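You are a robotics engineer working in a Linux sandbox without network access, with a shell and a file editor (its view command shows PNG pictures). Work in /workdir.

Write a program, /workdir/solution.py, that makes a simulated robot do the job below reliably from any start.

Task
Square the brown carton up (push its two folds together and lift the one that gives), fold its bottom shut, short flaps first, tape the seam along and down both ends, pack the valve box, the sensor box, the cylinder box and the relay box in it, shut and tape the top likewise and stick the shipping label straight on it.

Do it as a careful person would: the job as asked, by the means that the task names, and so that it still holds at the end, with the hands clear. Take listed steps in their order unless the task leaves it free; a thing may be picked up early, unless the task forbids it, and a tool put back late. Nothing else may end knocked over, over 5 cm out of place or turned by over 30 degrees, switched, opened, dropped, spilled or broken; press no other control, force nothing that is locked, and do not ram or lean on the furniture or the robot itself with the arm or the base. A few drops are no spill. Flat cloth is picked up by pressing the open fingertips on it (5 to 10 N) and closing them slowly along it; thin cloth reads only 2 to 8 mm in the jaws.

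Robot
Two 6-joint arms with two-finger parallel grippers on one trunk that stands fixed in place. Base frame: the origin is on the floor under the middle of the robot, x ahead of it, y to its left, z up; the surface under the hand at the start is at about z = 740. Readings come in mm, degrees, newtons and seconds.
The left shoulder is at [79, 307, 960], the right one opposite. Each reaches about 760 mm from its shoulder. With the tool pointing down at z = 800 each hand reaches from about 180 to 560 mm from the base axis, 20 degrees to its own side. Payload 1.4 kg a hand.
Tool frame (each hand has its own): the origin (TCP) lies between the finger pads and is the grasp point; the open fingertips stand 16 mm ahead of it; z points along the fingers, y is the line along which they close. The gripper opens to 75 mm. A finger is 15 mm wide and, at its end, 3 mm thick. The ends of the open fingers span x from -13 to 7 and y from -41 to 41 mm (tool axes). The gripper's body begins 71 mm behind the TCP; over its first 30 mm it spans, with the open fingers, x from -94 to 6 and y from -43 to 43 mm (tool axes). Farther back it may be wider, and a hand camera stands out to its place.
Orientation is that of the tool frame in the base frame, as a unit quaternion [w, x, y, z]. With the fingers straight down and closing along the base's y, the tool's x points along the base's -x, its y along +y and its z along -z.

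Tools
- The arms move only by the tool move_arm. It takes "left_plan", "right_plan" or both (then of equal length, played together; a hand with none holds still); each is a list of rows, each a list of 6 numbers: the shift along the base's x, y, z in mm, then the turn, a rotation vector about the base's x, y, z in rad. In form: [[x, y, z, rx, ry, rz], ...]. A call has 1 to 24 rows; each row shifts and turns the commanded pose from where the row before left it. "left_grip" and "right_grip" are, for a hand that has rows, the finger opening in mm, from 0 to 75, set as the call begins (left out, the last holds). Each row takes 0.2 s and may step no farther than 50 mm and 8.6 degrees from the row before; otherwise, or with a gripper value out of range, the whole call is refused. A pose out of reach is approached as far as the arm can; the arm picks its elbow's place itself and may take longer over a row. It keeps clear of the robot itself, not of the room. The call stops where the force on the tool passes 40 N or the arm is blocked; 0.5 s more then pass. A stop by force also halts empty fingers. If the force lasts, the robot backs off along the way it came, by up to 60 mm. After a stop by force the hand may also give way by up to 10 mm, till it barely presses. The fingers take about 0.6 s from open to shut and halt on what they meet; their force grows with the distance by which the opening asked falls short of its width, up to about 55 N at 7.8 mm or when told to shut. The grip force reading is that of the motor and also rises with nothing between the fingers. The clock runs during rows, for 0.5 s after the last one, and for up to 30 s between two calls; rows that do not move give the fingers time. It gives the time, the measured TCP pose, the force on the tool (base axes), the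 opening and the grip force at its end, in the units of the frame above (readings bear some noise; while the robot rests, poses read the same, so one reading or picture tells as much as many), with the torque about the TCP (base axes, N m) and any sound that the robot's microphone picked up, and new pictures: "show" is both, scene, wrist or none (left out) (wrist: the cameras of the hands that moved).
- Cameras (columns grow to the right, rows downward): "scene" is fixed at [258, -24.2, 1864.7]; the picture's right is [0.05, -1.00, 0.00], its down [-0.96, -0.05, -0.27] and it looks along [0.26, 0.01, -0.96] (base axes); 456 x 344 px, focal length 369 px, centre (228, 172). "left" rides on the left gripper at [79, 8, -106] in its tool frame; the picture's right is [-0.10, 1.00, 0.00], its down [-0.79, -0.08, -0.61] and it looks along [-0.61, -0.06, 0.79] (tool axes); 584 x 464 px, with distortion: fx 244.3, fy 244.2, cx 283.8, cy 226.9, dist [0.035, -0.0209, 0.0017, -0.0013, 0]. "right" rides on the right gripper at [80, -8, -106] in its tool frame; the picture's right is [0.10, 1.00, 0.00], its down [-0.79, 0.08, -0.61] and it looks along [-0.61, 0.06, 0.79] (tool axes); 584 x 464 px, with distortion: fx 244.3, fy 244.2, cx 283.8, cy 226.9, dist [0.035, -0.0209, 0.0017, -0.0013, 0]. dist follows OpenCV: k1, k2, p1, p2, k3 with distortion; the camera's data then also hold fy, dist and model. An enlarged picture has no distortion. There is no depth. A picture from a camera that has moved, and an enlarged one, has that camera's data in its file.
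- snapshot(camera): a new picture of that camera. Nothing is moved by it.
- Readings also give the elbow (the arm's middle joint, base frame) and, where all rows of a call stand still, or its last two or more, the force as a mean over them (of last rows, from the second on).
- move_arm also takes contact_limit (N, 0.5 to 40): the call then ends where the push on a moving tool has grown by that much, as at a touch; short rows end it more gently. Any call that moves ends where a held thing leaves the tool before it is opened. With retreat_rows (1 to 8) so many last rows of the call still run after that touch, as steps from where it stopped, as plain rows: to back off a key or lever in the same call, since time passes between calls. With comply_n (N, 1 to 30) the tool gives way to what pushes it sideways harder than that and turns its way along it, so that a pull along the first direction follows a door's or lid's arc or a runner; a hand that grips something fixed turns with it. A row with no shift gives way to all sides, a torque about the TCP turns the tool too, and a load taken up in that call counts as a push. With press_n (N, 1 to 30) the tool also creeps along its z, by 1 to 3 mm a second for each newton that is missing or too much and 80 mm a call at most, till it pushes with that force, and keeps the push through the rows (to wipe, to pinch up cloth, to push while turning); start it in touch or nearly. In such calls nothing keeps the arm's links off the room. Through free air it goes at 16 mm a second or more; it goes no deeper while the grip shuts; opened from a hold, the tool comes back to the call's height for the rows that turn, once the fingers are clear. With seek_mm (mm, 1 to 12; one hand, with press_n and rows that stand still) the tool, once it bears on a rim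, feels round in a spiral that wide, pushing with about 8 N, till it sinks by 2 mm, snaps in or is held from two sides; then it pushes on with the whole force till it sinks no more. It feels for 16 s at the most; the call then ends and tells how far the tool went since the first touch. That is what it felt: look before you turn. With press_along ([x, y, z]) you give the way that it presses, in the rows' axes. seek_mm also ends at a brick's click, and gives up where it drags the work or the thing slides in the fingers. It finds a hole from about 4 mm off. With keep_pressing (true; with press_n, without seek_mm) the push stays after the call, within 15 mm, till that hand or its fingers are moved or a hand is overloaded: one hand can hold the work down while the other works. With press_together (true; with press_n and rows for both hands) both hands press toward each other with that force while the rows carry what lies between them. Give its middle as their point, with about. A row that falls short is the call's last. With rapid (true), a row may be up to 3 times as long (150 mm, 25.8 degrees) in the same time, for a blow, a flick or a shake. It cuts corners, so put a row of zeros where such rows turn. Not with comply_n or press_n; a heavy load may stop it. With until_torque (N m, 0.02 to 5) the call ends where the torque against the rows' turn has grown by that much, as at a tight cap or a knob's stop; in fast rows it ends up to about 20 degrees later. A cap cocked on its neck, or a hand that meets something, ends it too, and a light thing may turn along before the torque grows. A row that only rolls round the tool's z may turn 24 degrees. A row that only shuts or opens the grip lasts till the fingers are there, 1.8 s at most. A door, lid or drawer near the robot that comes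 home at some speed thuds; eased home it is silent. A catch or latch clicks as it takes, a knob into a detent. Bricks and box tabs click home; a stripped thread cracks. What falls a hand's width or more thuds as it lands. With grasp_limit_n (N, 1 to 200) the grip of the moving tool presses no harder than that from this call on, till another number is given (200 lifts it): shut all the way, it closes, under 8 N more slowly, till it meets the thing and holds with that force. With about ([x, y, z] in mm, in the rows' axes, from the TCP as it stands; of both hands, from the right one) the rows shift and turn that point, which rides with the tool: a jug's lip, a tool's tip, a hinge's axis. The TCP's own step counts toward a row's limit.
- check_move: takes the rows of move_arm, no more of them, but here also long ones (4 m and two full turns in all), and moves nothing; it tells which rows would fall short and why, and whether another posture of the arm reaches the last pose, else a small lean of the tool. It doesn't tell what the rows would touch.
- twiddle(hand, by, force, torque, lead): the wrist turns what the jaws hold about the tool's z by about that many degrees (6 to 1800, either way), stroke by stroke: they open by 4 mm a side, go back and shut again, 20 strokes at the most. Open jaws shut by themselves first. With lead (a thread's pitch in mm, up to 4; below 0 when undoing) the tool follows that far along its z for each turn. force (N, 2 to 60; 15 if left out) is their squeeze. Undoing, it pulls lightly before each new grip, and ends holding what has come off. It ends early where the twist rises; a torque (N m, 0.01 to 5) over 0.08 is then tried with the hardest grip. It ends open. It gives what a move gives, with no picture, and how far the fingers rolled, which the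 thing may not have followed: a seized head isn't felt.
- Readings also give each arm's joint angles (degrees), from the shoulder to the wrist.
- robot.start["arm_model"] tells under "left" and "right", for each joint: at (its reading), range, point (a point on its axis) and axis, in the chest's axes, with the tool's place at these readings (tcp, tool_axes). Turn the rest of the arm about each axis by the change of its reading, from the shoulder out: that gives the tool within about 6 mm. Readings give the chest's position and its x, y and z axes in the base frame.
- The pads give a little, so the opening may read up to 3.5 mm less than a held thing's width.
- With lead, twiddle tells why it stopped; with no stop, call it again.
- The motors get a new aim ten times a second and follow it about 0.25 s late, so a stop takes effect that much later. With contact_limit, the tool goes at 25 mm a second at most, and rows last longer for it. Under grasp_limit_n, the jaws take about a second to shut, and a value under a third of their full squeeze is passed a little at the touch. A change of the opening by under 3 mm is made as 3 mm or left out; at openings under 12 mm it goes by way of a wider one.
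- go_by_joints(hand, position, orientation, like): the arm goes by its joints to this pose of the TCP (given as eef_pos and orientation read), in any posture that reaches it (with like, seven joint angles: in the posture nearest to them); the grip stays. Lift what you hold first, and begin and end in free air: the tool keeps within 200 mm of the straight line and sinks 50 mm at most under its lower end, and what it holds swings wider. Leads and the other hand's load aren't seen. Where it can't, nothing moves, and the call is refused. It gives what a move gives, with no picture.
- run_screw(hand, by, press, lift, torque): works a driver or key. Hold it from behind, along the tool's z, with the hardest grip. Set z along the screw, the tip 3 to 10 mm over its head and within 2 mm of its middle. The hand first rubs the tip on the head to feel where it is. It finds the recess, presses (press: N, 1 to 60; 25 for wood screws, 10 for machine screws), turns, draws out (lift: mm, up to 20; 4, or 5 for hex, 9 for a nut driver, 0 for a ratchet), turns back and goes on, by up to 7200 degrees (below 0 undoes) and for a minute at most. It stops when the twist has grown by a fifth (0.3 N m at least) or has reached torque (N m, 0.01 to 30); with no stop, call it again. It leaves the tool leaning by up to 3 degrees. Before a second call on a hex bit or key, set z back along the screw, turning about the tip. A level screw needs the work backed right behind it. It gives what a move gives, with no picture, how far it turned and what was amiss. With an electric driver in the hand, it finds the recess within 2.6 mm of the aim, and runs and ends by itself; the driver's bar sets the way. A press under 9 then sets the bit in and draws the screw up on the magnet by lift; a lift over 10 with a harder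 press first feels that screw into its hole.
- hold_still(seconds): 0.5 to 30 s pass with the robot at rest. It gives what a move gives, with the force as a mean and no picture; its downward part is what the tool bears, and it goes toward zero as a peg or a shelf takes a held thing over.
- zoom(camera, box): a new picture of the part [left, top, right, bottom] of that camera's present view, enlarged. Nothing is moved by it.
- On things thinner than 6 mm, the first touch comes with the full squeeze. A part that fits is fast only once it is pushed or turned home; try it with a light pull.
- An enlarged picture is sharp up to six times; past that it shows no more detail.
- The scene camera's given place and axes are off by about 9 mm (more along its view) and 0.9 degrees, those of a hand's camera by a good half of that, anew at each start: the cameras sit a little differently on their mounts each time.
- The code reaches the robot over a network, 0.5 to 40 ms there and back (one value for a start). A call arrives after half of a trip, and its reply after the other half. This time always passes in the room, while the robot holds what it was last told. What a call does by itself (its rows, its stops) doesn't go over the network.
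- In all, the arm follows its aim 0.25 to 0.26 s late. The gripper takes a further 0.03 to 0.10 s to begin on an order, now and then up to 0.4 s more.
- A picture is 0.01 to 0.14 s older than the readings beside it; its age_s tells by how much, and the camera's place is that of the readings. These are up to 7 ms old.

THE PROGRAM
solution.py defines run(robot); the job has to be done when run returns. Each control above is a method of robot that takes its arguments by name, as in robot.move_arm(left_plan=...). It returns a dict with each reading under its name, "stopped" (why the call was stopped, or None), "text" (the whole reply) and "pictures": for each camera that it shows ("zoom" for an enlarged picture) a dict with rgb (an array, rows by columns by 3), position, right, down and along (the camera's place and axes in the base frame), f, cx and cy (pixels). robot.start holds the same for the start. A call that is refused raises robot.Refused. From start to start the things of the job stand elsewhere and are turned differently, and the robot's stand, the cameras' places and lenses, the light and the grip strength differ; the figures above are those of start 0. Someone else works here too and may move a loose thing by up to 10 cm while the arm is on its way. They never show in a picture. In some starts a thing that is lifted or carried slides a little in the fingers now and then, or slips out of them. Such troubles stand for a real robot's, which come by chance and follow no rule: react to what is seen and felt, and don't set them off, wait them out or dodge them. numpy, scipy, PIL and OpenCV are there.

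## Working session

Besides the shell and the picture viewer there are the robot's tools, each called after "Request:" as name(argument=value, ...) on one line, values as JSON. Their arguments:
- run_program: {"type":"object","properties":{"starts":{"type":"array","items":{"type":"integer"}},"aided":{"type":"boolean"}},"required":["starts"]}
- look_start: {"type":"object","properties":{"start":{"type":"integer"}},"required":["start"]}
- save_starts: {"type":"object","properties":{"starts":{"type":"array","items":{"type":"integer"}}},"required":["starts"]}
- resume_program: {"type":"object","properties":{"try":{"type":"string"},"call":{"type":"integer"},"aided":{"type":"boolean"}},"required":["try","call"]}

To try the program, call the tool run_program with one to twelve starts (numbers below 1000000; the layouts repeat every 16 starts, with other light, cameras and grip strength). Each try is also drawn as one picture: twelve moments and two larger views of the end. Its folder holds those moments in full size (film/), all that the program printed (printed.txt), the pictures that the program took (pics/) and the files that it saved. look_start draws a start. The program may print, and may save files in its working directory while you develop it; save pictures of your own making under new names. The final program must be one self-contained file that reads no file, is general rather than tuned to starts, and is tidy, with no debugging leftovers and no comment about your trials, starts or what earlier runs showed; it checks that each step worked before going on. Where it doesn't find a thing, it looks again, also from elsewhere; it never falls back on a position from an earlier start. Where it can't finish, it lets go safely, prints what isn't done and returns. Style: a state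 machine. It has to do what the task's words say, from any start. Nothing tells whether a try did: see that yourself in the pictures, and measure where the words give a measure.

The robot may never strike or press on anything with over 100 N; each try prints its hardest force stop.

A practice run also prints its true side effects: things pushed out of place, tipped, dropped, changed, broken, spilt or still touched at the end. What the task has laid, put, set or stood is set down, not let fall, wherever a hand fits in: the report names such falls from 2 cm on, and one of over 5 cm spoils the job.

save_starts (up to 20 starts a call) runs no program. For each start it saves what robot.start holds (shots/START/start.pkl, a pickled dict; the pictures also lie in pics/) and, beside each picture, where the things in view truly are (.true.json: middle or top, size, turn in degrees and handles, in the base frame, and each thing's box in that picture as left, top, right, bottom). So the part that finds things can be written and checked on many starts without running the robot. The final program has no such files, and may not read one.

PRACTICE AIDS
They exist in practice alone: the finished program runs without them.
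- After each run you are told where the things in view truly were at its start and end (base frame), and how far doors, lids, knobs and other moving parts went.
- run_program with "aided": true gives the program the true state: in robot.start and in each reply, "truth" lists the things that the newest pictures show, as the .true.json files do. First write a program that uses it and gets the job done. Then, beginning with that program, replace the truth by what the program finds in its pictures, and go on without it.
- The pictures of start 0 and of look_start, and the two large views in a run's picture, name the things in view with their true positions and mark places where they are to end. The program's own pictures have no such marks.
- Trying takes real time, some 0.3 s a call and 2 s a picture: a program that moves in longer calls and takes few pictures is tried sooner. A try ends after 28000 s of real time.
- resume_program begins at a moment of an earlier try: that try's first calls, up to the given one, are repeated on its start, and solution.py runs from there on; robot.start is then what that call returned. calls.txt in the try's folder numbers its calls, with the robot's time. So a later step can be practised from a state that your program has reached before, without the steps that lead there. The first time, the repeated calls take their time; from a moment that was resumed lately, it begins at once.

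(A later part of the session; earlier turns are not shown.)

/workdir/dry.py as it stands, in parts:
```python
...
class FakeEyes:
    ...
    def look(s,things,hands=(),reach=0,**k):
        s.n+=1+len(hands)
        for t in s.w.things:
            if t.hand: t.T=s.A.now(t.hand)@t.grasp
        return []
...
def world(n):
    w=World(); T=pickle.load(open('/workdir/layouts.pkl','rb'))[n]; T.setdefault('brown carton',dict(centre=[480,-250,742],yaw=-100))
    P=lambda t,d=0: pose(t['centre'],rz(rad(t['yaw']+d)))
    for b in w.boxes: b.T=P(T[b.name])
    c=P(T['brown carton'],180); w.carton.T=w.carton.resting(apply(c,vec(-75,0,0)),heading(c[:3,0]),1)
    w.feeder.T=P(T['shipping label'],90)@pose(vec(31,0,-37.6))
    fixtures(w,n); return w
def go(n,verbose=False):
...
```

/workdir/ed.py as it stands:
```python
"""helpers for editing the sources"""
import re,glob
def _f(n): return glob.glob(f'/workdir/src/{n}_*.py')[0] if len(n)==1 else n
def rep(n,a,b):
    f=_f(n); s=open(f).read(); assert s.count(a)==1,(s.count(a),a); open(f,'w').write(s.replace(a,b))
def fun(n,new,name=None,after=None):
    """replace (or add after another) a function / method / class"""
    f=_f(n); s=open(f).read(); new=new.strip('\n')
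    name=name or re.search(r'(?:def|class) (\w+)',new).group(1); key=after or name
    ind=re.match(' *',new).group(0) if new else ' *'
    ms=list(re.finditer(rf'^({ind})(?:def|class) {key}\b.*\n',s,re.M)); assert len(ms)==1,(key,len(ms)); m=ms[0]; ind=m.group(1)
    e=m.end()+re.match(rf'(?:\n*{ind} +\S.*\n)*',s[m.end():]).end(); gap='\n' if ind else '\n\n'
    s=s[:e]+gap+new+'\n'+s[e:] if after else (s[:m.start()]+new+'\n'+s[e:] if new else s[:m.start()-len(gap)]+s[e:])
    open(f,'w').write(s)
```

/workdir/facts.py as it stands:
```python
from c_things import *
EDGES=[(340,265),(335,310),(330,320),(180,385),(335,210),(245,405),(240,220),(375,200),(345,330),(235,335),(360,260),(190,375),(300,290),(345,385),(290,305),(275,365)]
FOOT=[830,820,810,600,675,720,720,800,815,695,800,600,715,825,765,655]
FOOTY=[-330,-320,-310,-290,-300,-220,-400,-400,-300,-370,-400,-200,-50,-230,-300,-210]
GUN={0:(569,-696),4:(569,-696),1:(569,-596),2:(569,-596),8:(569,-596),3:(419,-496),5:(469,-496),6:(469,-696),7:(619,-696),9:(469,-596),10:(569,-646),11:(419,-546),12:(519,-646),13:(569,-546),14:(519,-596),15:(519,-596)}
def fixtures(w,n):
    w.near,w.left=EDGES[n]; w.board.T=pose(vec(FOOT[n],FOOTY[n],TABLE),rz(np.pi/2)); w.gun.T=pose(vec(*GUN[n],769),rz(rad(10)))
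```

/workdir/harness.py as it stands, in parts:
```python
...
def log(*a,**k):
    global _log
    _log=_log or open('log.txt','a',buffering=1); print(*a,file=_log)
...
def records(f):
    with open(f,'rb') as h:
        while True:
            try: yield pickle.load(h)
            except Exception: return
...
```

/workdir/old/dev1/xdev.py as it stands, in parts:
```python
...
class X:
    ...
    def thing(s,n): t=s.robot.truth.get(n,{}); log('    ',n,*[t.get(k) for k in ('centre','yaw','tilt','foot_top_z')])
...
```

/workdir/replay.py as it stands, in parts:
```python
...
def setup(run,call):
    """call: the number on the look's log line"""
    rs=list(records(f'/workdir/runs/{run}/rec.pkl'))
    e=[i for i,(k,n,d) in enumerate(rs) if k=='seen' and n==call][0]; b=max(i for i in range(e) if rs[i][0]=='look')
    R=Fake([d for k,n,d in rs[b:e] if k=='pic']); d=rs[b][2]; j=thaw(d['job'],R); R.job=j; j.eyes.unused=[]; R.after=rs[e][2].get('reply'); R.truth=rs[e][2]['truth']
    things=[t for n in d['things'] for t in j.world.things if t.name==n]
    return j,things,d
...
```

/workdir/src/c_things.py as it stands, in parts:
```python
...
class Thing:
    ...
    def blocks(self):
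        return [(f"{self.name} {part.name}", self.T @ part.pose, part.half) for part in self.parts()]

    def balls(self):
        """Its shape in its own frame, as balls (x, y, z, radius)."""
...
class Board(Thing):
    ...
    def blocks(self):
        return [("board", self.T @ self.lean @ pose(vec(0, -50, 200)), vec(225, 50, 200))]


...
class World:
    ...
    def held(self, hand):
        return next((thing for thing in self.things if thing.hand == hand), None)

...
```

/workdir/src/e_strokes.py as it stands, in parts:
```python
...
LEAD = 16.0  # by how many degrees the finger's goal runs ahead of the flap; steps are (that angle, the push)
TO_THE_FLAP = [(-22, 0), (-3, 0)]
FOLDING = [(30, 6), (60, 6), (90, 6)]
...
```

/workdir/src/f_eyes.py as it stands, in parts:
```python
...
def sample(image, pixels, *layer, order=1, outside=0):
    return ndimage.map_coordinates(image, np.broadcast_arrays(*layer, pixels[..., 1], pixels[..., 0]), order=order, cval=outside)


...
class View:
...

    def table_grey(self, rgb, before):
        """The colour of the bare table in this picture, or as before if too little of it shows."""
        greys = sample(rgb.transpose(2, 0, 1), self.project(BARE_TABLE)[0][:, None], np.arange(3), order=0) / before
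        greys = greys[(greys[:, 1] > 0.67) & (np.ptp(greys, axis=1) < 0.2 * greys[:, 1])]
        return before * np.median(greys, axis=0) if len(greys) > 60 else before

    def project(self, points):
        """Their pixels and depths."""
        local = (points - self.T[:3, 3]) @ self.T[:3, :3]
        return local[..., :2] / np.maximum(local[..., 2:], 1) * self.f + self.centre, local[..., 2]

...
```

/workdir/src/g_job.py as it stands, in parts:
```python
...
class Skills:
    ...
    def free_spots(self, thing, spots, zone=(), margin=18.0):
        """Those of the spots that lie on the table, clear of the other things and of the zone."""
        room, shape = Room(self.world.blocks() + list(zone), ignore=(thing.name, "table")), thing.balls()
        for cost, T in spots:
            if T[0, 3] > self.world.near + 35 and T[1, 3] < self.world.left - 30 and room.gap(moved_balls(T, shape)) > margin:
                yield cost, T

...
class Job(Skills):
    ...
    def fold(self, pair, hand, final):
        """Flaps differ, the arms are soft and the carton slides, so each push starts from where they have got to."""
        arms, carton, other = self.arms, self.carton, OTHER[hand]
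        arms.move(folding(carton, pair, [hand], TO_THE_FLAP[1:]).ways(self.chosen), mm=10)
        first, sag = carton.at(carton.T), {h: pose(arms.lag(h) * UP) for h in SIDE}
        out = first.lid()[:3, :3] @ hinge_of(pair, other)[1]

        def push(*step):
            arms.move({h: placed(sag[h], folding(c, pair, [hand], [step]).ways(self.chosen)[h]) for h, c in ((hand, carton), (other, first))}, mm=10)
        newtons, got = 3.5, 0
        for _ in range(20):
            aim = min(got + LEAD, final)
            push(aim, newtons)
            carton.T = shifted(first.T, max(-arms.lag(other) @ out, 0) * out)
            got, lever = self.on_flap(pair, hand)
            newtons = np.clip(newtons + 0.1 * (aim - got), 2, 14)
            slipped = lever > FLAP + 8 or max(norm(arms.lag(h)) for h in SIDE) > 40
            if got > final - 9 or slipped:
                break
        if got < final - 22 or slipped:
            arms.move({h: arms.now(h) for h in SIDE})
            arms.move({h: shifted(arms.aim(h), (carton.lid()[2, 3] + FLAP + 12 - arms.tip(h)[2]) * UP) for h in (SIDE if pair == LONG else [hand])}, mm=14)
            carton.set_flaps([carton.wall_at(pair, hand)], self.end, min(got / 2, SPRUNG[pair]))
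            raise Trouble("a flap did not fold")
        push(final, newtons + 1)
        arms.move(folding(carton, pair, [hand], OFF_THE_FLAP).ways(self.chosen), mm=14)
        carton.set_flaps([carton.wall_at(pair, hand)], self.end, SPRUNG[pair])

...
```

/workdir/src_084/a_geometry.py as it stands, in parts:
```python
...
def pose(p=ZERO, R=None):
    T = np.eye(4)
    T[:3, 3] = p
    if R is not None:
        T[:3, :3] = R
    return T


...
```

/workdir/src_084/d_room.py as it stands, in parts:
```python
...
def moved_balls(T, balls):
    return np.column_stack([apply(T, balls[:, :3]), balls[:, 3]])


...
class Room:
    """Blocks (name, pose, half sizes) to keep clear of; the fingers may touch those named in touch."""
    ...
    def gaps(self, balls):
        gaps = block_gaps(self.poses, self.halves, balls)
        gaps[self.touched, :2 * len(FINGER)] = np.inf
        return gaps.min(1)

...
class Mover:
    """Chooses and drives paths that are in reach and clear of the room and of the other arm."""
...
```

View /workdir/v/a.png

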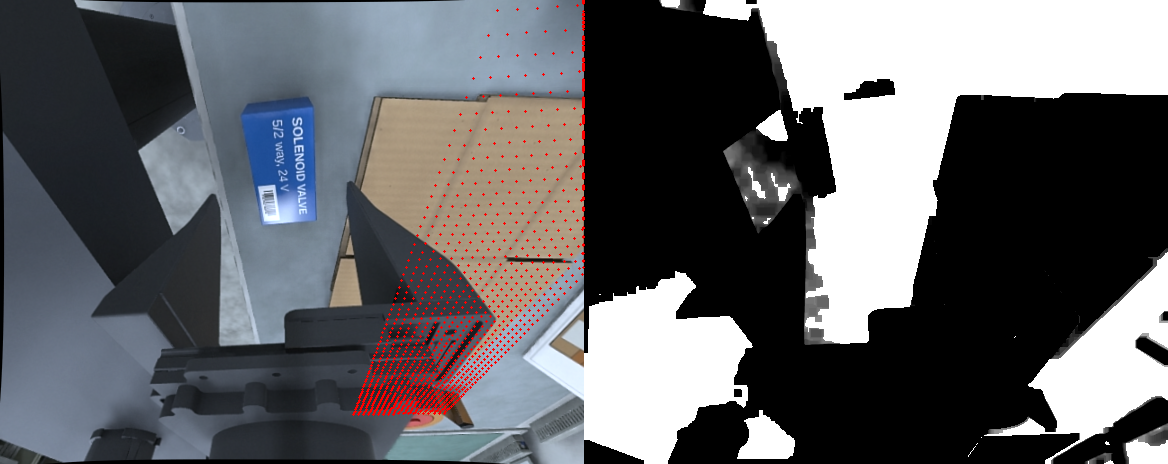

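```bash
cd /workdir && cat > t.py <<'E'
from ed import *
fun('f','''
    def table_grey(self, rgb, before):
        """The colour of the bare table in this picture; if too little of it shows, it has the tint of all that looks grey."""
        everything = rgb[::8, ::8].reshape(-1, 3) / before
        everything = np.vstack([np.ones(3), everything[np.ptp(everything, axis=1) < 0.3 * everything[:, 1]]])
        grey = before * np.median(everything / everything[:, 1:2], axis=0)
        table = sample(rgb.transpose(2, 0, 1), self.project(BARE_TABLE)[0][:, None], np.arange(3), order=0) / grey
        table = table[(table[:, 1] > 0.67) & (np.ptp(table, axis=1) < 0.2 * table[:, 1])]
        return grey * np.median(table, axis=0) if len(table) > 60 else grey
''')
rep('g','''            push(aim, newtons)
''','''            push(aim, newtons * np.interp(aim, *YIELDING))
''')
rep('g','''        push(final, newtons + 1)
''','''        push(final, newtons * np.interp(final, *YIELDING) + 1.5)
''')
rep('e','''TO_THE_FLAP = [''','''YIELDING = (48, 85), (1, 0.72)  # a crease resists less once it has broken
TO_THE_FLAP = [''')
E
./py t.py; cat > regress.py <<'E'
"""regress.py runs...: replays all looks, prints the poor ones"""
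from replay import *
import re,multiprocessing as mp
def one(run):
    out=[];n=0;tot=[]
    rs=list(records(f'/workdir/runs/{run}/rec.pkl')); import replay; replay.records=lambda f: rs
    for l in open(f'runs/{run}/log.txt'):
        m=re.match(r' +\[(\d+)\] look',l)
        if not m: continue
        j,things,d=setup(run,int(m[1])); miss=j.eyes.look(things,d['hands'],*d['a'],**d['k']); old=[tuple(map(int,x)) for x in re.findall(r'(\d+)/(\d+);',l)]
        for t,o in zip(things,old):
            a=j.eyes.tally.get(t.name,(0,0)); r=lambda a:a[0]/max(a[1],1); tot.append((r(o),r(a)))
            if abs(r(a)-r(o))>.08: out.append(f'{run} {m[1]} {t.name} {o}->{a}')
    return '\n'.join(out+[f'{run} {len(tot)} {np.mean(tot,0).round(3).tolist()}'])
with mp.get_context('fork').Pool(2) as p:
    for s in p.imap(one,sys.argv[1:]): print(s,flush=True)
E
sleep 60; cat dry.out; time ./py regress.py 084_start{0,5,7,8,10,11}
```

```text
1 f(450,-70,92) o(450,-70,92) s(430,-130,118) t(450,-150,128) p(440,-230,112) pack 4 gun 0/0 sim 630 calls 322 pics 127 cpu 12 check_label
0 f(450,-70,92) o(450,-70,92) s(430,-130,118) t(450,-150,128) p(440,-230,112) pack 3 gun 1/1 sim 662 calls 339 pics 132 cpu 12 check_label
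2 f(450,-70,92) o(450,-70,92) s(430,-130,118) t(450,-150,128) p(440,-230,112) pack 3 gun 0/0 sim 591 calls 304 pics 123 cpu 11 check_label
3 f(450,-30,76) o(450,-70,92) s(430,-130,118) t(430,-150,128) p(440,-230,112) pack 2 gun 0/0 sim 592 calls 287 pics 119 cpu 13 check_label
5 f(435,-50,84) o(450,-70,92) s(430,-130,118) t(450,-150,128) p(440,-230,112) pack 3 gun 0/0 sim 602 calls 305 pics 123 cpu 11 check_label
4 f(375,-170,92) o(375,-170,92) s(420,-250,112) t(430,-170,128) p(430,-230,112) pack 2 gun 1/1 sim 637 calls 322 pics 128 cpu 14 check_label
6 f(375,-150,92) o(375,-150,92) s(400,-210,118) t(430,-190,128) p(440,-230,112) pack 3 gun 0/0 sim 630 calls 322 pics 127 cpu 12 check_label
7 f(450,-130,92) o(450,-130,92) s(460,-130,118) t(460,-150,128) p(460,-230,112) pack 4 gun 1/1 sim 651 calls 331 pics 130 cpu 15 check_label
8 f(450,-70,92) o(450,-70,92) s(430,-130,118) t(450,-150,128) p(440,-230,112) pack 3 gun 0/0 sim 626 calls 322 pics 127 cpu 12 check_label
9 f(435,-70,92) o(435,-70,92) s(430,-130,118) t(450,-150,128) p(440,-230,112) pack 2 gun 0/0 sim 615 calls 314 pics 125 cpu 11 check_label
10 f(450,-70,92) o(450,-70,92) s(450,-130,118) t(450,-150,128) p(450,-230,112) pack 4 gun 1/1 sim 671 calls 349 pics 134 cpu 15 check_label
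11 f(390,-90,84) o(405,-130,100) s(430,-150,118) t(430,-150,128) p(440,-230,112) pack 4 gun 0/0 sim 632 calls 312 pics 125 cpu 20 check_label
12 f(375,-190,92) o(375,-190,92) s(410,-230,112) t(430,-190,128) p(440,-230,120) pack -4 gun -1/-1 sim 318 calls 153 pics 63 cpu 16 !!pack: no clear route for the arm
084_start0 2 feeder (185, 220)->(np.int64(126), 129)
084_start0 546 label (50, 78)->(np.int64(56), 74)
084_start0 93 [0.942, 0.946]
084_start5 57 [0.975, 0.976]
084_start7 59 [0.923, 0.925]
084_start8 70 [0.958, 0.959]
084_start10 75 [0.94, 0.938]
084_start11 2 valve box (110, 127)->(np.int64(52), 52)
084_start11 11 valve box (0, 0)->(np.int64(36), 36)
084_start11 25 valve box (24, 43)->(np.int64(35), 35)
084_start11 59 carton (250, 325)->(np.int64(291), 327)
084_start11 565 label (51, 70)->(np.int64(59), 72)
084_start11 103 [0.92, 0.938]
real	2m53.482s
user	4m51.690s
sys	0m1.141s
```

```bash
cd /workdir && tail -3 dry.out; ./py dry.py 12 2>&1 | tail -32 | grep -v '~~\|\^\^' | cut -c1-200
```

```text
13 f(450,-70,92) o(450,-70,92) s(430,-130,118) t(450,-150,128) p(440,-230,112) pack 3 gun 0/0 sim 607 calls 313 pics 125 cpu 12 check_label
14 f(435,-70,92) o(435,-70,92) s(430,-130,118) t(450,-150,128) p(440,-230,112) pack 3 gun 0/0 sim 596 calls 304 pics 123 cpu 11 check_label
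15 f(450,-70,92) o(450,-70,92) s(430,-130,118) t(450,-150,128) p(440,-230,112) pack 4 gun 0/0 sim 644 calls 322 pics 127 cpu 14 check_label
  File "/workdir/src/g_job.py", line 113, in set_down
    self.go({hand: above.pose})
  File "/workdir/src/g_job.py", line 42, in go
    self.mover.travel({**idle, **goals}, grip)
  File "/workdir/src/d_room.py", line 209, in travel
    require(way is not None, "no clear route for the arm")
  File "/workdir/src/a_geometry.py", line 29, in require
    raise Trouble(complaint)
a_geometry.Trouble: no clear route for the arm
survey cpu 6.6 sim 2.4 []
slide cpu 1.8 sim 40.2 ['right', 0, 0, 90]
slide cpu 0.1 sim 0.0 ['right', 0, 0, 90]
square cpu 0.3 sim 39.0 [38, 12, 4, 8]
square cpu 0.0 sim 0.0 [38, 12, 4, 8]
stand cpu 0.3 sim 20.1 [15, 55, 15]
stand cpu 0.0 sim 0.0 [15, 55, 15]
fold_short_flaps cpu 0.3 sim 26.9 [55, 180, 37, 0.7]
crease cpu 0.1 sim 12.7 [0, 32]
crease cpu 0.0 sim 11.8 [0, 32]
fold_long_flaps cpu 0.5 sim 29.1 [52, 178, 40, 110]
fetch_gun cpu 0.0 sim 8.0 ['right', 8, 0]
tape cpu 0.6 sim 53.5 [80, 62, 130, 25]
check_tape cpu 0.5 sim 17.2 [80, 62, 130, 25]
turn_over cpu 0.3 sim 9.7 [35, 45, 60, 15]
turn_over cpu 0.3 sim 8.9 [39, 45, 60, 15]
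turn_over cpu 0.0 sim 0.0 [39, 45, 60, 15]
pack cpu 0.5 sim 31.3 [0]
12 f(375,-190,92) o(375,-190,92) s(410,-230,112) t(430,-190,128) p(440,-230,120) pack -4 gun -1/-1 sim 318 calls 153 pics 63 cpu 16 !!pack: no clear route for the arm
```

```bash
cd /workdir && cat > t2.py <<'E'
from dry import *
tr=Mover.travel
def travel(s,goals,grip=None):
    try: tr(s,goals,grip)
    except Trouble:
        room=Room(s.world.blocks())
        for h,T in goals.items():
            for nm,X in (('from',s.arms.aim(h)),('to',T)):
                q=ik(h,X)[0]; B=s.balls(h,q); g=room.gaps(B); k=np.argsort(g)[:4]
                print(h,nm,X[:3,3],X[:3,2].round(2).tolist(),deg(q),[(room.names[i],round(g[i])) for i in k],s.world.held(h) and s.world.held(h).name)
        raise
Mover.travel=travel
go(12)
E
./py t2.py
```

```text
right from [ 130. -600.  975.] [0.0, -0.0, -1.0] [-69.  11.  94.  75.  90. -69.] [('chest', 66), ('table', 223), ('mast', 229), ('carton back flap 1', 255)] None
right to [ 130. -600.  975.] [-0.0, -0.0, -1.0] [-69.  11.  94.  75.  90. -69.] [('chest', 66), ('table', 223), ('mast', 229), ('carton back flap 1', 255)] None
left from [655. 177. 810.] [0.59, 0.26, -0.77] [ 16.  66.  47.  34. 114.  33.] [('feeder body', 32), ('board', 33), ('table', 43), ('chest', 51)] sensor box
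left to [404. -12. 810.] [0.56, -0.32, -0.77] [ 44.  31. 114.  -3.  99.  11.] [('feeder label', 3), ('feeder body', 25), ('cylinder box top', 39), ('cylinder box sides', 40)] sensor box
12 f(375,-190,92) o(375,-190,92) s(410,-230,112) t(430,-190,128) p(440,-230,120) pack -4 gun -1/-1 sim 318 calls 153 pics 63 cpu 16 !!pack: no clear route for the arm
```

```bash
cd /workdir && cat > t.py <<'E'
from ed import *
rep('g','''        room, shape = Room(self.world.blocks() + list(zone), ignore=(thing.name, "table")), thing.balls()
''','''        room = Room(self.world.blocks() + list(zone), ignore=(thing.name, "table"))
        shape = np.vstack([moved_balls(pose(lift * UP), thing.balls()) for lift in (0, 45)])
''')
E
./py t.py; ./py dry.py 12 4 6 11; cat stub.py; cmp stub.py solution.py
```

```text
4 f(375,-170,92) o(375,-170,92) s(420,-250,112) t(430,-170,128) p(430,-230,112) pack 2 gun 1/1 sim 637 calls 322 pics 128 cpu 15 check_label
12 f(375,-190,92) o(375,-190,92) s(410,-230,112) t(430,-190,128) p(440,-230,120) pack 2 gun 0/0 sim 611 calls 305 pics 123 cpu 20 check_label
6 f(375,-150,92) o(375,-150,92) s(400,-210,118) t(430,-190,128) p(440,-230,112) pack 2 gun 0/0 sim 610 calls 312 pics 125 cpu 11 check_label
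11 f(390,-90,84) o(405,-130,100) s(430,-150,118) t(430,-150,128) p(440,-230,112) pack 4 gun 0/0 sim 633 calls 312 pics 125 cpu 20 check_label
import sys; sys.path.insert(0,'/workdir')
from harness import play
def run(robot): play(robot,mishaps=4)
```

Request:
run_program(starts=[4,6,12,13,14,15,7], aided=true)

```text
start 4: the program ran to its end; ended at 492 s after 346 calls; force stops 1, the hardest at 40 N; side effects: none; picture: runs/085_start4/film.png
truly, at the start (base frame, mm): brown carton middle [497.0, -312.0, 742.0], turned -100.0 degrees; valve box middle [637.0, 125.0, 758.0], turned -9.0 degrees; brown carton inside top [453.0, -304.0, 818.0], turned -100.0 degrees; sensor box middle [434.0, -104.0, 754.0], turned 175.0 degrees; cylinder box middle [419.0, 43.0, 756.0], turned 44.0 degrees; relay box middle [402.0, 166.0, 757.0], turned -60.0 degrees; shipping label middle [535.0, -37.0, 815.0], turned -102.0 degrees; brown carton left bottom flap middle [419.0, -263.0, 748.0], turned to 0.0 degrees (shut 90.0, open 0.0); brown carton front bottom flap middle [409.0, -297.0, 742.0], turned to 0.0 degrees (shut 90.0, open 0.0); brown carton left wall middle [503.0, -278.0, 748.0], turned to 2.0 degrees (shut 90.0, open 0.0); brown carton back bottom flap middle [383.0, -444.0, 751.0], turned to 0.0 degrees (shut 90.0, open 0.0); brown carton back wall middle [470.0, -460.0, 751.0], turned to 178.0 degrees (shut 90.0, open 0.0); brown carton left top flap middle [586.0, -293.0, 748.0], turned to 0.0 degrees (shut 90.0, open 0.0); brown carton front top flap middle [584.0, -328.0, 742.0], turned to 0.0 degrees (shut 90.0, open 0.0); label feeder middle [565.0, -43.0, 777.0], turned -102.0 degrees; red scrap tray middle [570.0, 650.0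, 752.0], turned -90.0 degrees
truly, at the end (base frame, mm): brown carton middle [364.0, -244.0, 866.0], turned -50.0 degrees; valve box middle [637.0, 125.0, 758.0], turned -9.0 degrees; brown carton inside top [423.0, -195.0, 911.0], turned -50.0 degrees; sensor box middle [491.0, 122.0, 754.0], turned 121.0 degrees; cylinder box middle [381.0, 78.0, 756.0], turned -180.0 degrees; relay box middle [402.0, 166.0, 757.0], turned -60.0 degrees; shipping label middle [535.0, -37.0, 815.0], turned -102.0 degrees; red tape gun middle [463.0, -565.0, 769.0], turned 26.0 degrees
truly, parts that move: brown carton left bottom flap turns from 90 (shut) to 0 (open) degrees: 0 at the start, 0 to 172 on the way, 99.9 at the end; brown carton front bottom flap turns from 90 (shut) to 0 (open) degrees: 0 at the start, -3.1 to 90.6 on the way, 90.5 at the end; brown carton left wall turns from 90 (shut) to 0 (open) degrees: 2 at the start, 2 to 135 on the way, 87.4 at the end; brown carton back bottom flap turns from 90 (shut) to 0 (open) degrees: 0 at the start, -11.6 to 90.9 on the way, 90.6 at the end; brown carton back wall turns from 90 (shut) to 0 (open) degrees: 178 at the start, 45 to 178 on the way, 92.6 at the end; brown carton left top flap turns from 90 (shut) to 0 (open) degrees: 0 at the start, 0 to 3.8 on the way, 1.1 at the end; brown carton front top flap turns from 90 (shut) to 0 (open) degrees: 0 at the start, -0.2 to 2.3 on the way, 1.2 at the end; brown carton back top flap turns from 90 (shut) to 0 (open) degrees: 0 at the start, -1 to 4.8 on the way, 0.3 at the end
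crease: the right arm cannot reach
tape: the arm was stopped (stopped in row 4 (left hand): the arm was blocked (hand on something outside); the commanded pose is now the measured one)
tape: the arm was stopped (stopped in row 4 (left hand): the arm was blocked (hand on something outside); the commanded pose is now the measured one)
tape: the arm was stopped (stopped in row 4 (left hand): the arm was blocked (hand on something outside); the commanded pose is now the measured one)
tape: the arm was stopped (stopped in row 2 (right hand): the force on the tool passed its limit at 40 N (the readings are from after the stop); the commanded pose is now the measured one)

start 6: the program ran to its end; ended at 806 s after 563 calls; force stops 0; side effects: none; picture: runs/085_start6/film.png
truly, at the start (base frame, mm): brown carton middle [420.0, -305.0, 742.0], turned -90.0 degrees; valve box middle [594.0, 38.0, 758.0], turned -134.0 degrees; brown carton inside top [375.0, -305.0, 818.0], turned -90.0 degrees; sensor box middle [478.0, -114.0, 754.0], turned 33.0 degrees; cylinder box middle [332.0, 37.0, 756.0], turned -138.0 degrees; relay box middle [344.0, -75.0, 757.0], turned -103.0 degrees; shipping label middle [565.0, -90.0, 815.0], turned -90.0 degrees; brown carton left bottom flap middle [335.0, -270.0, 748.0], turned to 0.0 degrees (shut 90.0, open 0.0); brown carton front bottom flap middle [331.0, -305.0, 742.0], turned to 0.0 degrees (shut 90.0, open 0.0); brown carton left wall middle [420.0, -270.0, 748.0], turned to 2.0 degrees (shut 90.0, open 0.0); brown carton back bottom flap middle [331.0, -455.0, 751.0], turned to 0.0 degrees (shut 90.0, open 0.0); brown carton back wall middle [420.0, -455.0, 751.0], turned to 178.0 degrees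 (shut 90.0, open 0.0); brown carton left top flap middle [505.0, -270.0, 748.0], turned to 0.0 degrees (shut 90.0, open 0.0); brown carton front top flap middle [509.0, -305.0, 742.0], turned to 0.0 degrees (shut 90.0, open 0.0); brown carton back top flap middle [509.0, -455.0, 751.0], turned to 0.0 degrees (shut 90.0, open 0.0); red scrap tray middle [470.0, 650.0, 752.0], turned -90.0 degrees
truly, at the end (base frame, mm): brown carton middle [502.0, -210.0, 792.0], turned -75.0 degrees; valve box middle [381.0, -245.0, 765.0], turned 103.0 degrees; brown carton inside top [428.0, -230.0, 748.0], turned -75.0 degrees; sensor box middle [473.0, -224.0, 760.0], turned 103.0 degrees; cylinder box middle [362.0, 11.0, 756.0], turned -179.0 degrees; relay box middle [343.0, 11.0, 789.0], turned -87.0 degrees; shipping label middle [565.0, -90.0, 815.0], turned -90.0 degrees; red scrap tray middle [470.0, 650.0, 752.0], turned -90.0 degrees; brown carton back top flap middle [356.0, -256.0, 881.0], turned to 0.7 degrees (shut 90.0, open 0.0); brown carton right top flap middle [458.0, -340.0, 877.0], turned to 0.7 degrees (shut 90.0, open 0.0); red tape gun middle [468.0, -702.0, 769.0], turned 7.0 degrees; brown carton back wall middle [356.0, -256.0, 792.0], turned to 92.6 degrees (shut 90.0, open 0.0)
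truly, parts that move: brown carton left bottom flap turns from 90 (shut) to 0 (open) degrees: 0 at the start, 0 to 172 on the way, 90 at the end; brown carton front bottom flap turns from 90 (shut) to 0 (open) degrees: 0 at the start, -3.1 to 90.5 on the way, 90.4 at the end; brown carton left wall turns from 90 (shut) to 0 (open) degrees: 2 at the start, 2 to 135 on the way, 87.4 at the end; brown carton back bottom flap turns from 90 (shut) to 0 (open) degrees: 0 at the start, -10.8 to 90.6 on the way, 90.3 at the end; brown carton back wall turns from 90 (shut) to 0 (open) degrees: 178 at the start, 45 to 178 on the way, 92.6 at the end; brown carton left top flap turns from 90 (shut) to 0 (open) degrees: 0 at the start, 0 to 3.1 on the way, 1.2 at the end; brown carton front top flap turns from 90 (shut) to 0 (open) degrees: 0 at the start, -0.1 to 2 on the way, 0.8 at the end; brown carton back top flap turns from 90 (shut) to 0 (open) degrees: 0 at the start, -0.6 to 5.8 on the way, 0.7 at the end
slide: the arm was stopped (stopped in row 11 (right hand): the held thing left the tool; the commanded pose is now the measured one)
tape: the arm was stopped (stopped in row 4 (left hand): the arm was blocked (hand on something outside); the commanded pose is now the measured one)
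tape: the arm was stopped (stopped in row 4 (left hand): the arm was blocked (hand on something outside); the commanded pose is now the measured one)
pack: the grip missed the cylinder box
pack: the grip missed the cylinder box
pack: the grip missed the cylinder box
pack: the grip missed the cylinder box
pack: the grip missed the cylinder box
pack: the grip missed the cylinder box
pack: the grip missed the cylinder box
not done: boxes packed, top shut, top taped, tape gun put back, label stuck on

start 12: the program ran to its end; ended at 160 s after 92 calls; force stops 0; side effects: none; picture: runs/085_start12/film.png
truly, at the start (base frame, mm): valve box middle [367.0, -83.0, 758.0], turned 2.0 degrees; brown carton inside top [493.0, -249.0, 818.0], turned -103.0 degrees; sensor box middle [655.0, 177.0, 754.0], turned -132.0 degrees; cylinder box middle [367.0, 45.0, 756.0], turned 129.0 degrees; relay box middle [461.0, 177.0, 757.0], turned 39.0 degrees; shipping label middle [497.0, -13.0, 815.0], turned -59.0 degrees; brown carton left bottom flap middle [462.0, -206.0, 748.0], turned to 0.0 degrees (shut 90.0, open 0.0); brown carton front bottom flap middle [450.0, -239.0, 742.0], turned to 0.0 degrees (shut 90.0, open 0.0); brown carton back bottom flap middle [415.0, -385.0, 751.0], turned to 0.0 degrees (shut 90.0, open 0.0); brown carton left wall middle [545.0, -225.0, 748.0], turned to 2.0 degrees (shut 90.0, open 0.0); brown carton right bottom flap middle [411.0, -420.0, 744.0], turned to -0.0 degrees (shut 90.0, open 0.0); label feeder middle [524.0, 3.0, 777.0], turned -59.0 degrees; brown carton back wall middle [502.0, -405.0, 751.0], turned to 178.0 degrees (shut 90.0, open 0.0); brown carton left top flap middle [627.0, -245.0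, 748.0], turned to 0.0 degrees (shut 90.0, open 0.0); brown carton front top flap middle [623.0, -280.0, 742.0], turned to 0.0 degrees (shut 90.0, open 0.0); brown carton back top flap middle [588.0, -426.0, 751.0], turned to 0.0 degrees (shut 90.0, open 0.0)
truly, at the end (base frame, mm): brown carton middle [374.0, -271.0, 742.0], turned -88.0 degrees; valve box middle [330.0, 139.0, 758.0], turned 30.0 degrees; brown carton inside top [329.0, -273.0, 818.0], turned -88.0 degrees; sensor box middle [655.0, 177.0, 754.0], turned -132.0 degrees; cylinder box middle [331.0, 50.0, 756.0], turned 30.0 degrees; relay box middle [461.0, 177.0, 757.0], turned 39.0 degrees; shipping label middle [497.0, -13.0, 815.0], turned -59.0 degrees; brown carton right bottom flap middle [294.0, -384.0, 819.0], turned to 0.0 degrees (shut 90.0, open 0.0); brown carton right wall middle [378.0, -380.0, 819.0], turned to 92.3 degrees (shut 90.0, open 0.0); brown carton back bottom flap middle [285.0, -269.0, 895.0], turned to 0.0 degrees (shut 90.0, open 0.0); brown carton back wall middle [374.0, -265.0, 895.0], turned to 87.7 degrees (shut 90.0, open 0.0); brown carton front bottom flap middle [285.0, -275.0, 742.0], turned to 0.3 degrees (shut 90.0, open 0.0); brown carton right top flap middle [463.0, -377.0, 819.0], turned to -0.0 degrees (shut 90.0, open 0.0)
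truly, parts that move: brown carton left bottom flap turns from 90 (shut) to 0 (open) degrees: 0 at the start, 0 to 0 on the way, -0 at the end; brown carton front bottom flap turns from 90 (shut) to 0 (open) degrees: 0 at the start, 0 to 0.3 on the way, 0.3 at the end; brown carton back bottom flap turns from 90 (shut) to 0 (open) degrees: 0 at the start, 0 to 0 on the way, 0 at the end; brown carton left wall turns from 90 (shut) to 0 (open) degrees: 2 at the start, 2 to 135 on the way, 92.3 at the end; brown carton right bottom flap turns from 90 (shut) to 0 (open) degrees: -0 at the start, -0 to -0 on the way, 0 at the end; brown carton back wall turns from 90 (shut) to 0 (open) degrees: 178 at the start, 45 to 178 on the way, 87.7 at the end; brown carton left top flap turns from 90 (shut) to 0 (open) degrees: 0 at the start, 0 to 4.7 on the way, 1.4 at the end; brown carton front top flap turns from 90 (shut) to 0 (open) degrees: 0 at the start, 0 to 0.2 on the way, 0.2 at the end
stand: the arm was stopped (out of reach)
stand: the arm was stopped (out of reach)
stand: the arm was stopped (out of reach)
stand: the arm was stopped (out of reach)

start 13: the program ran to its end; ended at 452 s after 325 calls; force stops 0; side effects: none; picture: runs/085_start13/film.png
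truly, at the start (base frame, mm): brown carton middle [471.0, -189.0, 742.0], turned -73.0 degrees; valve box middle [549.0, 4.0, 758.0], turned -11.0 degrees; brown carton inside top [428.0, -202.0, 818.0], turned -73.0 degrees; sensor box middle [665.0, 247.0, 754.0], turned -51.0 degrees; cylinder box middle [437.0, 79.0, 756.0], turned 7.0 degrees; relay box middle [439.0, 222.0, 757.0], turned -39.0 degrees; shipping label middle [682.0, 13.0, 815.0], turned -89.0 degrees; brown carton left bottom flap middle [379.0, -180.0, 748.0], turned to 0.0 degrees (shut 90.0, open 0.0); brown carton front bottom flap middle [386.0, -215.0, 742.0], turned to 0.0 degrees (shut 90.0, open 0.0); brown carton left wall middle [461.0, -156.0, 748.0], turned to 2.0 degrees (shut 90.0, open 0.0); brown carton left top flap middle [542.0, -131.0, 748.0], turned to 0.0 degrees (shut 90.0, open 0.0); brown carton back bottom flap middle [429.0, -359.0, 751.0], turned to 0.0 degrees (shut 90.0, open 0.0); brown carton front top flap middle [556.0, -163.0, 742.0], turned to 0.0 degrees (shut 90.0, open 0.0); brown carton back wall middle [514.0, -333.0, 751.0], turned to 178.0 degrees (shut 90.0, open 0.0); brown carton back top flap middle [599.0, -307.0, 751.0], turned to 0.0 degrees (shut 90.0, open 0.0); label feeder middle [713.0, 14.0, 777.0], turned -89.0 degrees
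truly, at the end (base frame, mm): brown carton middle [393.0, -196.0, 866.0], turned -49.0 degrees; valve box middle [510.0, 140.0, 758.0], turned 0.0 degrees; brown carton inside top [452.0, -146.0, 911.0], turned -49.0 degrees; sensor box middle [665.0, 247.0, 754.0], turned -51.0 degrees; cylinder box middle [379.0, 137.0, 756.0], turned 0.0 degrees; relay box middle [439.0, 222.0, 757.0], turned -39.0 degrees; shipping label middle [682.0, 13.0, 815.0], turned -89.0 degrees
truly, parts that move: brown carton left bottom flap turns from 90 (shut) to 0 (open) degrees: 0 at the start, 0 to 172 on the way, 98.5 at the end; brown carton front bottom flap turns from 90 (shut) to 0 (open) degrees: 0 at the start, -0.5 to 90.5 on the way, 90.5 at the end; brown carton left wall turns from 90 (shut) to 0 (open) degrees: 2 at the start, 2 to 135 on the way, 87.4 at the end; brown carton left top flap turns from 90 (shut) to 0 (open) degrees: 0 at the start, 0 to 3 on the way, 1.1 at the end; brown carton back bottom flap turns from 90 (shut) to 0 (open) degrees: 0 at the start, -10.9 to 90.5 on the way, 90.4 at the end; brown carton front top flap turns from 90 (shut) to 0 (open) degrees: 0 at the start, -0.2 to 2.8 on the way, 1.8 at the end; brown carton back wall turns from 90 (shut) to 0 (open) degrees: 178 at the start, 45 to 178 on the way, 92.6 at the end; brown carton back top flap turns from 90 (shut) to 0 (open) degrees: 0 at the start, -0.5 to 4.4 on the way, 0.1 at the end
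slide: the arm was stopped (stopped in row 3 (left hand): the held thing left the tool; the commanded pose is now the measured one)
fold_long_flaps: a flap did not fold
tape: the arm was stopped (stopped in row 4 (left hand): the arm was blocked (hand on something outside); the commanded pose is now the measured one)
tape: the arm was stopped (stopped in row 4 (left hand): the arm was blocked (hand on something outside); the commanded pose is now the measured one)

start 14: the program ran to its end; ended at 585 s after 419 calls; force stops 0; side effects: none; picture: runs/085_start14/film.png
truly, at the start (base frame, mm): brown carton middle [470.0, -205.0, 742.0], turned -90.0 degrees; valve box middle [669.0, 112.0, 758.0], turned 172.0 degrees; brown carton inside top [425.0, -205.0, 818.0], turned -90.0 degrees; sensor box middle [483.0, 261.0, 754.0], turned 2.0 degrees; cylinder box middle [391.0, 44.0, 756.0], turned -81.0 degrees; relay box middle [518.0, 183.0, 757.0], turned -68.0 degrees; shipping label middle [615.0, 10.0, 815.0], turned -90.0 degrees; brown carton left bottom flap middle [385.0, -170.0, 748.0], turned to 0.0 degrees (shut 90.0, open 0.0); brown carton front bottom flap middle [381.0, -205.0, 742.0], turned to 0.0 degrees (shut 90.0, open 0.0); brown carton left wall middle [470.0, -170.0, 748.0], turned to 2.0 degrees (shut 90.0, open 0.0); brown carton back bottom flap middle [381.0, -355.0, 751.0], turned to 0.0 degrees (shut 90.0, open 0.0); brown carton left top flap middle [555.0, -170.0, 748.0], turned to 0.0 degrees (shut 90.0, open 0.0); brown carton back wall middle [470.0, -355.0, 751.0], turned to 178.0 degrees (shut 90.0, open 0.0); brown carton front top flap middle [559.0, -205.0, 742.0], turned to 0.0 degrees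 (shut 90.0, open 0.0); brown carton back top flap middle [559.0, -355.0, 751.0], turned to 0.0 degrees (shut 90.0, open 0.0); label feeder middle [646.0, 10.0, 777.0], turned -90.0 degrees
truly, at the end (base frame, mm): brown carton middle [507.0, -212.0, 792.0], turned -72.0 degrees; valve box middle [384.0, -253.0, 765.0], turned 108.0 degrees; brown carton inside top [434.0, -236.0, 748.0], turned -72.0 degrees; sensor box middle [477.0, -222.0, 761.0], turned -70.0 degrees; cylinder box middle [434.0, -236.0, 763.0], turned -72.0 degrees; relay box middle [475.0, -224.0, 792.0], turned 107.0 degrees; shipping label middle [615.0, 10.0, 815.0], turned -90.0 degrees; brown carton back top flap middle [363.0, -266.0, 881.0], turned to 0.2 degrees (shut 90.0, open 0.0); brown carton back wall middle [363.0, -266.0, 792.0], turned to 92.6 degrees (shut 90.0, open 0.0); brown carton right top flap middle [458.0, -315.0, 860.0], turned to 56.8 degrees (shut 90.0, open 0.0)
truly, parts that move: brown carton left bottom flap turns from 90 (shut) to 0 (open) degrees: 0 at the start, 0 to 172 on the way, 89.8 at the end; brown carton front bottom flap turns from 90 (shut) to 0 (open) degrees: 0 at the start, -4.6 to 90.5 on the way, 90.1 at the end; brown carton left wall turns from 90 (shut) to 0 (open) degrees: 2 at the start, 2 to 128.5 on the way, 87.4 at the end; brown carton back bottom flap turns from 90 (shut) to 0 (open) degrees: 0 at the start, -10.1 to 90.6 on the way, 90.1 at the end; brown carton left top flap turns from 90 (shut) to 0 (open) degrees: 0 at the start, 0 to 172 on the way, 98.6 at the end; brown carton back wall turns from 90 (shut) to 0 (open) degrees: 178 at the start, 51.6 to 178 on the way, 92.6 at the end; brown carton front top flap turns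 from 90 (shut) to 0 (open) degrees: 0 at the start, -0.8 to 3.3 on the way, -0.7 at the end; brown carton back top flap turns from 90 (shut) to 0 (open) degrees: 0 at the start, -0.1 to 5.2 on the way, 0.2 at the end
crease: no clear way to shift the valve box
crease: no clear way to shift the valve box
crease: no clear way to shift the valve box
crease: no clear way to shift the valve box

start 15: the program ran to its end; ended at 427 s after 304 calls; force stops 0; side effects: none; picture: runs/085_start15/film.png
truly, at the start (base frame, mm): brown carton middle [446.0, -217.0, 742.0], turned -82.0 degrees; valve box middle [375.0, 65.0, 758.0], turned 145.0 degrees; brown carton inside top [402.0, -224.0, 818.0], turned -82.0 degrees; sensor box middle [361.0, 217.0, 754.0], turned 71.0 degrees; cylinder box middle [480.0, 123.0, 756.0], turned -97.0 degrees; relay box middle [654.0, 272.0, 757.0], turned -132.0 degrees; shipping label middle [605.0, 66.0, 815.0], turned -87.0 degrees; brown carton left bottom flap middle [357.0, -195.0, 748.0], turned to 0.0 degrees (shut 90.0, open 0.0); brown carton front bottom flap middle [359.0, -230.0, 742.0], turned to 0.0 degrees (shut 90.0, open 0.0); brown carton left wall middle [441.0, -182.0, 748.0], turned to 2.0 degrees (shut 90.0, open 0.0); brown carton left top flap middle [525.0, -170.0, 748.0], turned to 0.0 degrees (shut 90.0, open 0.0); brown carton front top flap middle [534.0, -204.0, 742.0], turned to 0.0 degrees (shut 90.0, open 0.0); brown carton back bottom flap middle [381.0, -378.0, 751.0], turned to 0.0 degrees (shut 90.0, open 0.0); brown carton back wall middle [468.0, -365.0, 751.0], turned to 178.0 degrees (shut 90.0, open 0.0); brown carton back top flap middle [556.0, -352.0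, 751.0], turned to 0.0 degrees (shut 90.0, open 0.0); label feeder middle [636.0, 68.0, 777.0], turned -87.0 degrees
truly, at the end (base frame, mm): brown carton middle [380.0, -199.0, 866.0], turned -51.0 degrees; valve box middle [449.0, 222.0, 758.0], turned 60.0 degrees; brown carton inside top [439.0, -151.0, 911.0], turned -51.0 degrees; sensor box middle [361.0, 217.0, 754.0], turned 71.0 degrees; cylinder box middle [435.0, 137.0, 756.0], turned -1.0 degrees; relay box middle [654.0, 272.0, 757.0], turned -132.0 degrees; shipping label middle [605.0, 66.0, 815.0], turned -87.0 degrees
truly, parts that move: brown carton left bottom flap turns from 90 (shut) to 0 (open) degrees: 0 at the start, 0 to 172 on the way, 98.4 at the end; brown carton front bottom flap turns from 90 (shut) to 0 (open) degrees: 0 at the start, -1.2 to 90.6 on the way, 90.5 at the end; brown carton left wall turns from 90 (shut) to 0 (open) degrees: 2 at the start, 2 to 135 on the way, 87.4 at the end; brown carton left top flap turns from 90 (shut) to 0 (open) degrees: 0 at the start, 0 to 2.9 on the way, 1 at the end; brown carton front top flap turns from 90 (shut) to 0 (open) degrees: 0 at the start, -0.6 to 3.7 on the way, 0.9 at the end; brown carton back bottom flap turns from 90 (shut) to 0 (open) degrees: 0 at the start, -9.7 to 90.6 on the way, 90.4 at the end; brown carton back wall turns from 90 (shut) to 0 (open) degrees: 178 at the start, 45 to 178 on the way, 92.6 at the end; brown carton back top flap turns from 90 (shut) to 0 (open) degrees: 0 at the start, -0.4 to 5.2 on the way, 1.8 at the end
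tape: the carton is not where it was
tape: the arm was stopped (stopped in row 4 (left hand): the arm was blocked (hand on something outside); the commanded pose is now the measured one)
tape: the arm was stopped (stopped in row 4 (left hand): the arm was blocked (hand on something outside); the commanded pose is now the measured one)
tape: the arm was stopped (stopped in row 4 (left hand): the arm was blocked (hand on something outside); the commanded pose is now the measured one)

start 7: the program ran to its end; ended at 662 s after 429 calls; force stops 0; side effects: none; picture: runs/085_start7/film.png
truly, at the start (base frame, mm): brown carton middle [547.0, -290.0, 742.0], turned -105.0 degrees; valve box middle [527.0, 158.0, 758.0], turned -95.0 degrees; brown carton inside top [504.0, -278.0, 818.0], turned -105.0 degrees; sensor box middle [637.0, -102.0, 754.0], turned 167.0 degrees; cylinder box middle [498.0, 29.0, 756.0], turned 55.0 degrees; relay box middle [664.0, 148.0, 757.0], turned 91.0 degrees; shipping label middle [740.0, -58.0, 815.0], turned -75.0 degrees; brown carton front bottom flap middle [461.0, -266.0, 742.0], turned to 0.0 degrees (shut 90.0, open 0.0); brown carton back bottom flap middle [421.0, -411.0, 751.0], turned to 0.0 degrees (shut 90.0, open 0.0); brown carton left bottom flap middle [474.0, -234.0, 748.0], turned to 0.0 degrees (shut 90.0, open 0.0); brown carton back wall middle [507.0, -434.0, 751.0], turned to 178.0 degrees (shut 90.0, open 0.0); brown carton left wall middle [556.0, -256.0, 748.0], turned to 2.0 degrees (shut 90.0, open 0.0); brown carton front top flap middle [632.0, -314.0, 742.0], turned to 0.0 degrees (shut 90.0, open 0.0); brown carton left top flap middle [638.0, -279.0, 748.0], turned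 to 0.0 degrees (shut 90.0, open 0.0); brown carton back top flap middle [592.0, -458.0, 751.0], turned to 0.0 degrees (shut 90.0, open 0.0)
truly, at the end (base frame, mm): brown carton middle [416.0, -198.0, 866.0], turned -47.0 degrees; valve box middle [527.0, 158.0, 758.0], turned -95.0 degrees; brown carton inside top [472.0, -145.0, 911.0], turned -47.0 degrees; sensor box middle [638.0, -96.0, 754.0], turned 160.0 degrees; cylinder box middle [429.0, 143.0, 756.0], turned 30.0 degrees; relay box middle [664.0, 148.0, 757.0], turned 91.0 degrees; shipping label middle [740.0, -58.0, 815.0], turned -75.0 degrees; brown carton right wall middle [551.0, -229.0, 866.0], turned to 87.4 degrees (shut 90.0, open 0.0); brown carton left wall middle [398.0, -66.0, 866.0], turned to 87.4 degrees (shut 90.0, open 0.0); brown carton right bottom flap middle [526.0, -200.0, 906.0], turned to 100.5 degrees (shut 90.0, open 0.0); brown carton left top flap middle [398.0, -66.0, 782.0], turned to 1.0 degrees (shut 90.0, open 0.0); brown carton left bottom flap middle [422.0, -94.0, 907.0], turned to 99.8 degrees (shut 90.0, open 0.0); brown carton right top flap middle [551.0, -229.0, 782.0], turned to -0.0 degrees (shut 90.0, open 0.0); brown carton front bottom flap middle [444.0, -171.0, 917.0], turned to 90.5 degrees (shut 90.0, open 0.0); brown carton back bottom flap middle [505.0, -123.0, 917.0], turned to 90.5 degrees (shut 90.0, open 0.0); brown carton back wall middle [532.0, -97.0, 866.0], turned to 92.6 degrees (shut 90.0, open 0.0)
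truly, parts that move: brown carton front bottom flap turns from 90 (shut) to 0 (open) degrees: 0 at the start, 0 to 90.6 on the way, 90.5 at the end; brown carton back bottom flap turns from 90 (shut) to 0 (open) degrees: 0 at the start, -10 to 90.8 on the way, 90.5 at the end; brown carton left bottom flap turns from 90 (shut) to 0 (open) degrees: 0 at the start, 0 to 172 on the way, 99.8 at the end; brown carton back wall turns from 90 (shut) to 0 (open) degrees: 178 at the start, 45 to 178 on the way, 92.6 at the end; brown carton left wall turns from 90 (shut) to 0 (open) degrees: 2 at the start, 2 to 135 on the way, 87.4 at the end; brown carton front top flap turns from 90 (shut) to 0 (open) degrees: 0 at the start, -0.4 to 3.5 on the way, 1.2 at the end; brown carton left top flap turns from 90 (shut) to 0 (open) degrees: 0 at the start, 0 to 2.4 on the way, 1 at the end; brown carton back top flap turns from 90 (shut) to 0 (open) degrees: 0 at the start, -0.5 to 5 on the way, -0.5 at the end
crease: the right arm cannot reach
fold_long_flaps: no clear way to fold the flaps
tape: the arm was stopped (stopped in row 4 (left hand): the arm was blocked (hand on something outside); the commanded pose is now the measured one)
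tape: the arm was stopped (stopped in row 4 (left hand): the arm was blocked (hand on something outside); the commanded pose is now the measured one)
```

```bash
cd /workdir; W=210 ./ctx 085_start4 7 0 2; echo; W=210 ./ctx 085_start15 12 0 1; echo;  W=210 ./ctx 085_start13 5 0 3; echo; grep -n "steady\|\] tape " runs/084_start0/log.txt | cut -c1-200 | head -8
```

```text
 [247] take t383 R lag[-2 0 1] F[-1 0 1] g21.8 roller goal[-371 65 -105] true[-375 66 -108] | (425,-198,866) y130 roll-180 sq87 lb89 rb102 fb90 bb91
== [247] tape t383 wall346 pics57
 [248] approach t386 L lag[-1 0 -1] F[0 0 0] g59.8 | (425,-198,866) y130 roll-180 sq87 lb100 rb102 fb90 bb91
 [251] look l cpu0.5 carton (421,-201,867) y129 roll-180 sq87 lb89 rb93 fb90 bb90 err [-3.9 -3.8 0.9] [-0.2 -0.2 -0.8] 391/408;
 [252] hold_flaps_shut t389 L lag[0 0 -1] F[0 0 0] g29.6 
 [253] !move_arm: stopped in row 4 (left hand): the arm was blocked (hand on something outside); the commanded pose is now the measured one
 [253] hold_flaps_shut t391 L lag[0 0 0] F[0 0 0] g29.6 
!! tape: the arm was stopped (stopped in row 4 (left hand): the arm was blocked (hand on something outside); the commanded pose is now the measured one)

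 [173] tape t259 R lag[-2 8 5] F[0 1 -7] g21.9 roller goal[-39 -4 13] true[-42 -2 12] | (442,-154,866) y129 roll-180 sq87 lb98 rb97 fb91 bb90
 [174] !move_arm: heard: rip
 [174] tape t261 R lag[-3 9 4] F[0 1 -7] g21.9 roller goal[-12 -4 13] true[-16 0 12] 
 [175] !move_arm: heard: rip
 [175] tape t263 L lag[-1 -2 1] F[0 0 0] g30.2 | (442,-154,866) y129 roll-180 sq87 lb98 rb97 fb90 bb90
 [176] tape t265 L lag[0 0 0] F[0 0 0] g30.2 | (442,-153,866) y129 roll-180 sq87 lb98 rb97 fb90 bb90
 [177] !move_arm: heard: rip
 [177] tape t270 R lag[-1 5 2] F[-3 1 -5] g21.9 roller goal[25 0 13] true[24 2 13] | (442,-154,866) y129 roll-180 sq87 lb98 rb97 fb90 bb90
 [178] approach t272 L lag[-2 -2 -2] F[0 -1 0] g30.2 | (442,-153,866) y129 roll180 sq87 lb98 rb97 fb90 bb90
 reconsider tape gun 0.55 same 
 refuted tape gun 70/126
 [182] look lr cpu6.3 carton (437,-153,867) y129 roll-180 sq87 lb98 rb95 fb91 bb89 err [-4.4 0.1 0.7] [-0.2 0 0.3] 306/377; tape gun (369,-68,1054) y-51 MISSING err [-1 0.5 -0.3] [0.1 0.3 -0.3] 0/0;
!! tape: the carton is not where it was

 [267] approach t392 L lag[2 1 -1] F[0 0 0] g59.5 | (454,-149,866) y131 roll180 sq87 lb98 rb96 fb90 bb90
 [270] look l cpu0.5 carton (459,-145,867) y131 roll180 sq87 lb99 rb93 fb90 bb89 err [4.8 3.7 0.9] [-0.2 -0.3 0.3] 336/373;
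 [271] hold_flaps_shut t395 L lag[0 1 0] F[0 0 0] g29.4 
 [272] !move_arm: stopped in row 4 (left hand): the arm was blocked (hand on something outside); the commanded pose is now the measured one
 [272] hold_flaps_shut t397 L lag[0 0 0] F[0 0 0] g29.4 
!! tape: the arm was stopped (stopped in row 4 (left hand): the arm was blocked (hand on something outside); the commanded pose is now the measured one)

151:== [162] tape t243 wall186 pics34
157:   [172] tape t262 R lag[-0.  1.  3.] F[ 0.  0. -1.] g21.8  roller goal[-151.    0.  -58.] true[-149.   -4.  -57.] | (440,-152,866) y130 roll-180 sq87 lb99 rb99 fb90 bb90
160:   [177] tape t272 R lag[-0.  1.  2.] F[-0.  0. -0.] g21.8  roller goal[-151.   -0.  -58.] true[-152.    0.  -58.] | (440,-153,866) y130 roll180 sq87 lb99 rb99 fb90 bb90
162:   [178] tape t277 R lag[7. 1. 3.] F[ 1.  1. -8.] g21.8  roller goal[-93.  -0.  13.] true[-90.   6.  12.] | (440,-153,866) y130 roll180 sq87 lb99 rb99 fb91 bb90
164:   [179] tape t279 R lag[-6. 11.  3.] F[ 0.  1. -8.] g21.8  roller goal[-70.  -0.  12.] true[-83.   2.  12.] 
166:   [180] tape t280 R lag[-8. 13.  2.] F[-0.  1. -7.] g21.8  roller goal[-33.  -2.  13.] true[-49.   1.  13.] 
168:   [181] tape t281 R lag[-9. 14.  3.] F[-0.  1. -7.] g21.8  roller goal[-5. -2. 12.] true[-22.   1.  12.] 
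169:   [182] tape t284 L lag[-0. -2.  1.] F[-0.  0.  0.] g29.5  | (440,-153,866) y130 roll180 sq87 lb99 rb99 fb90 bb90
```

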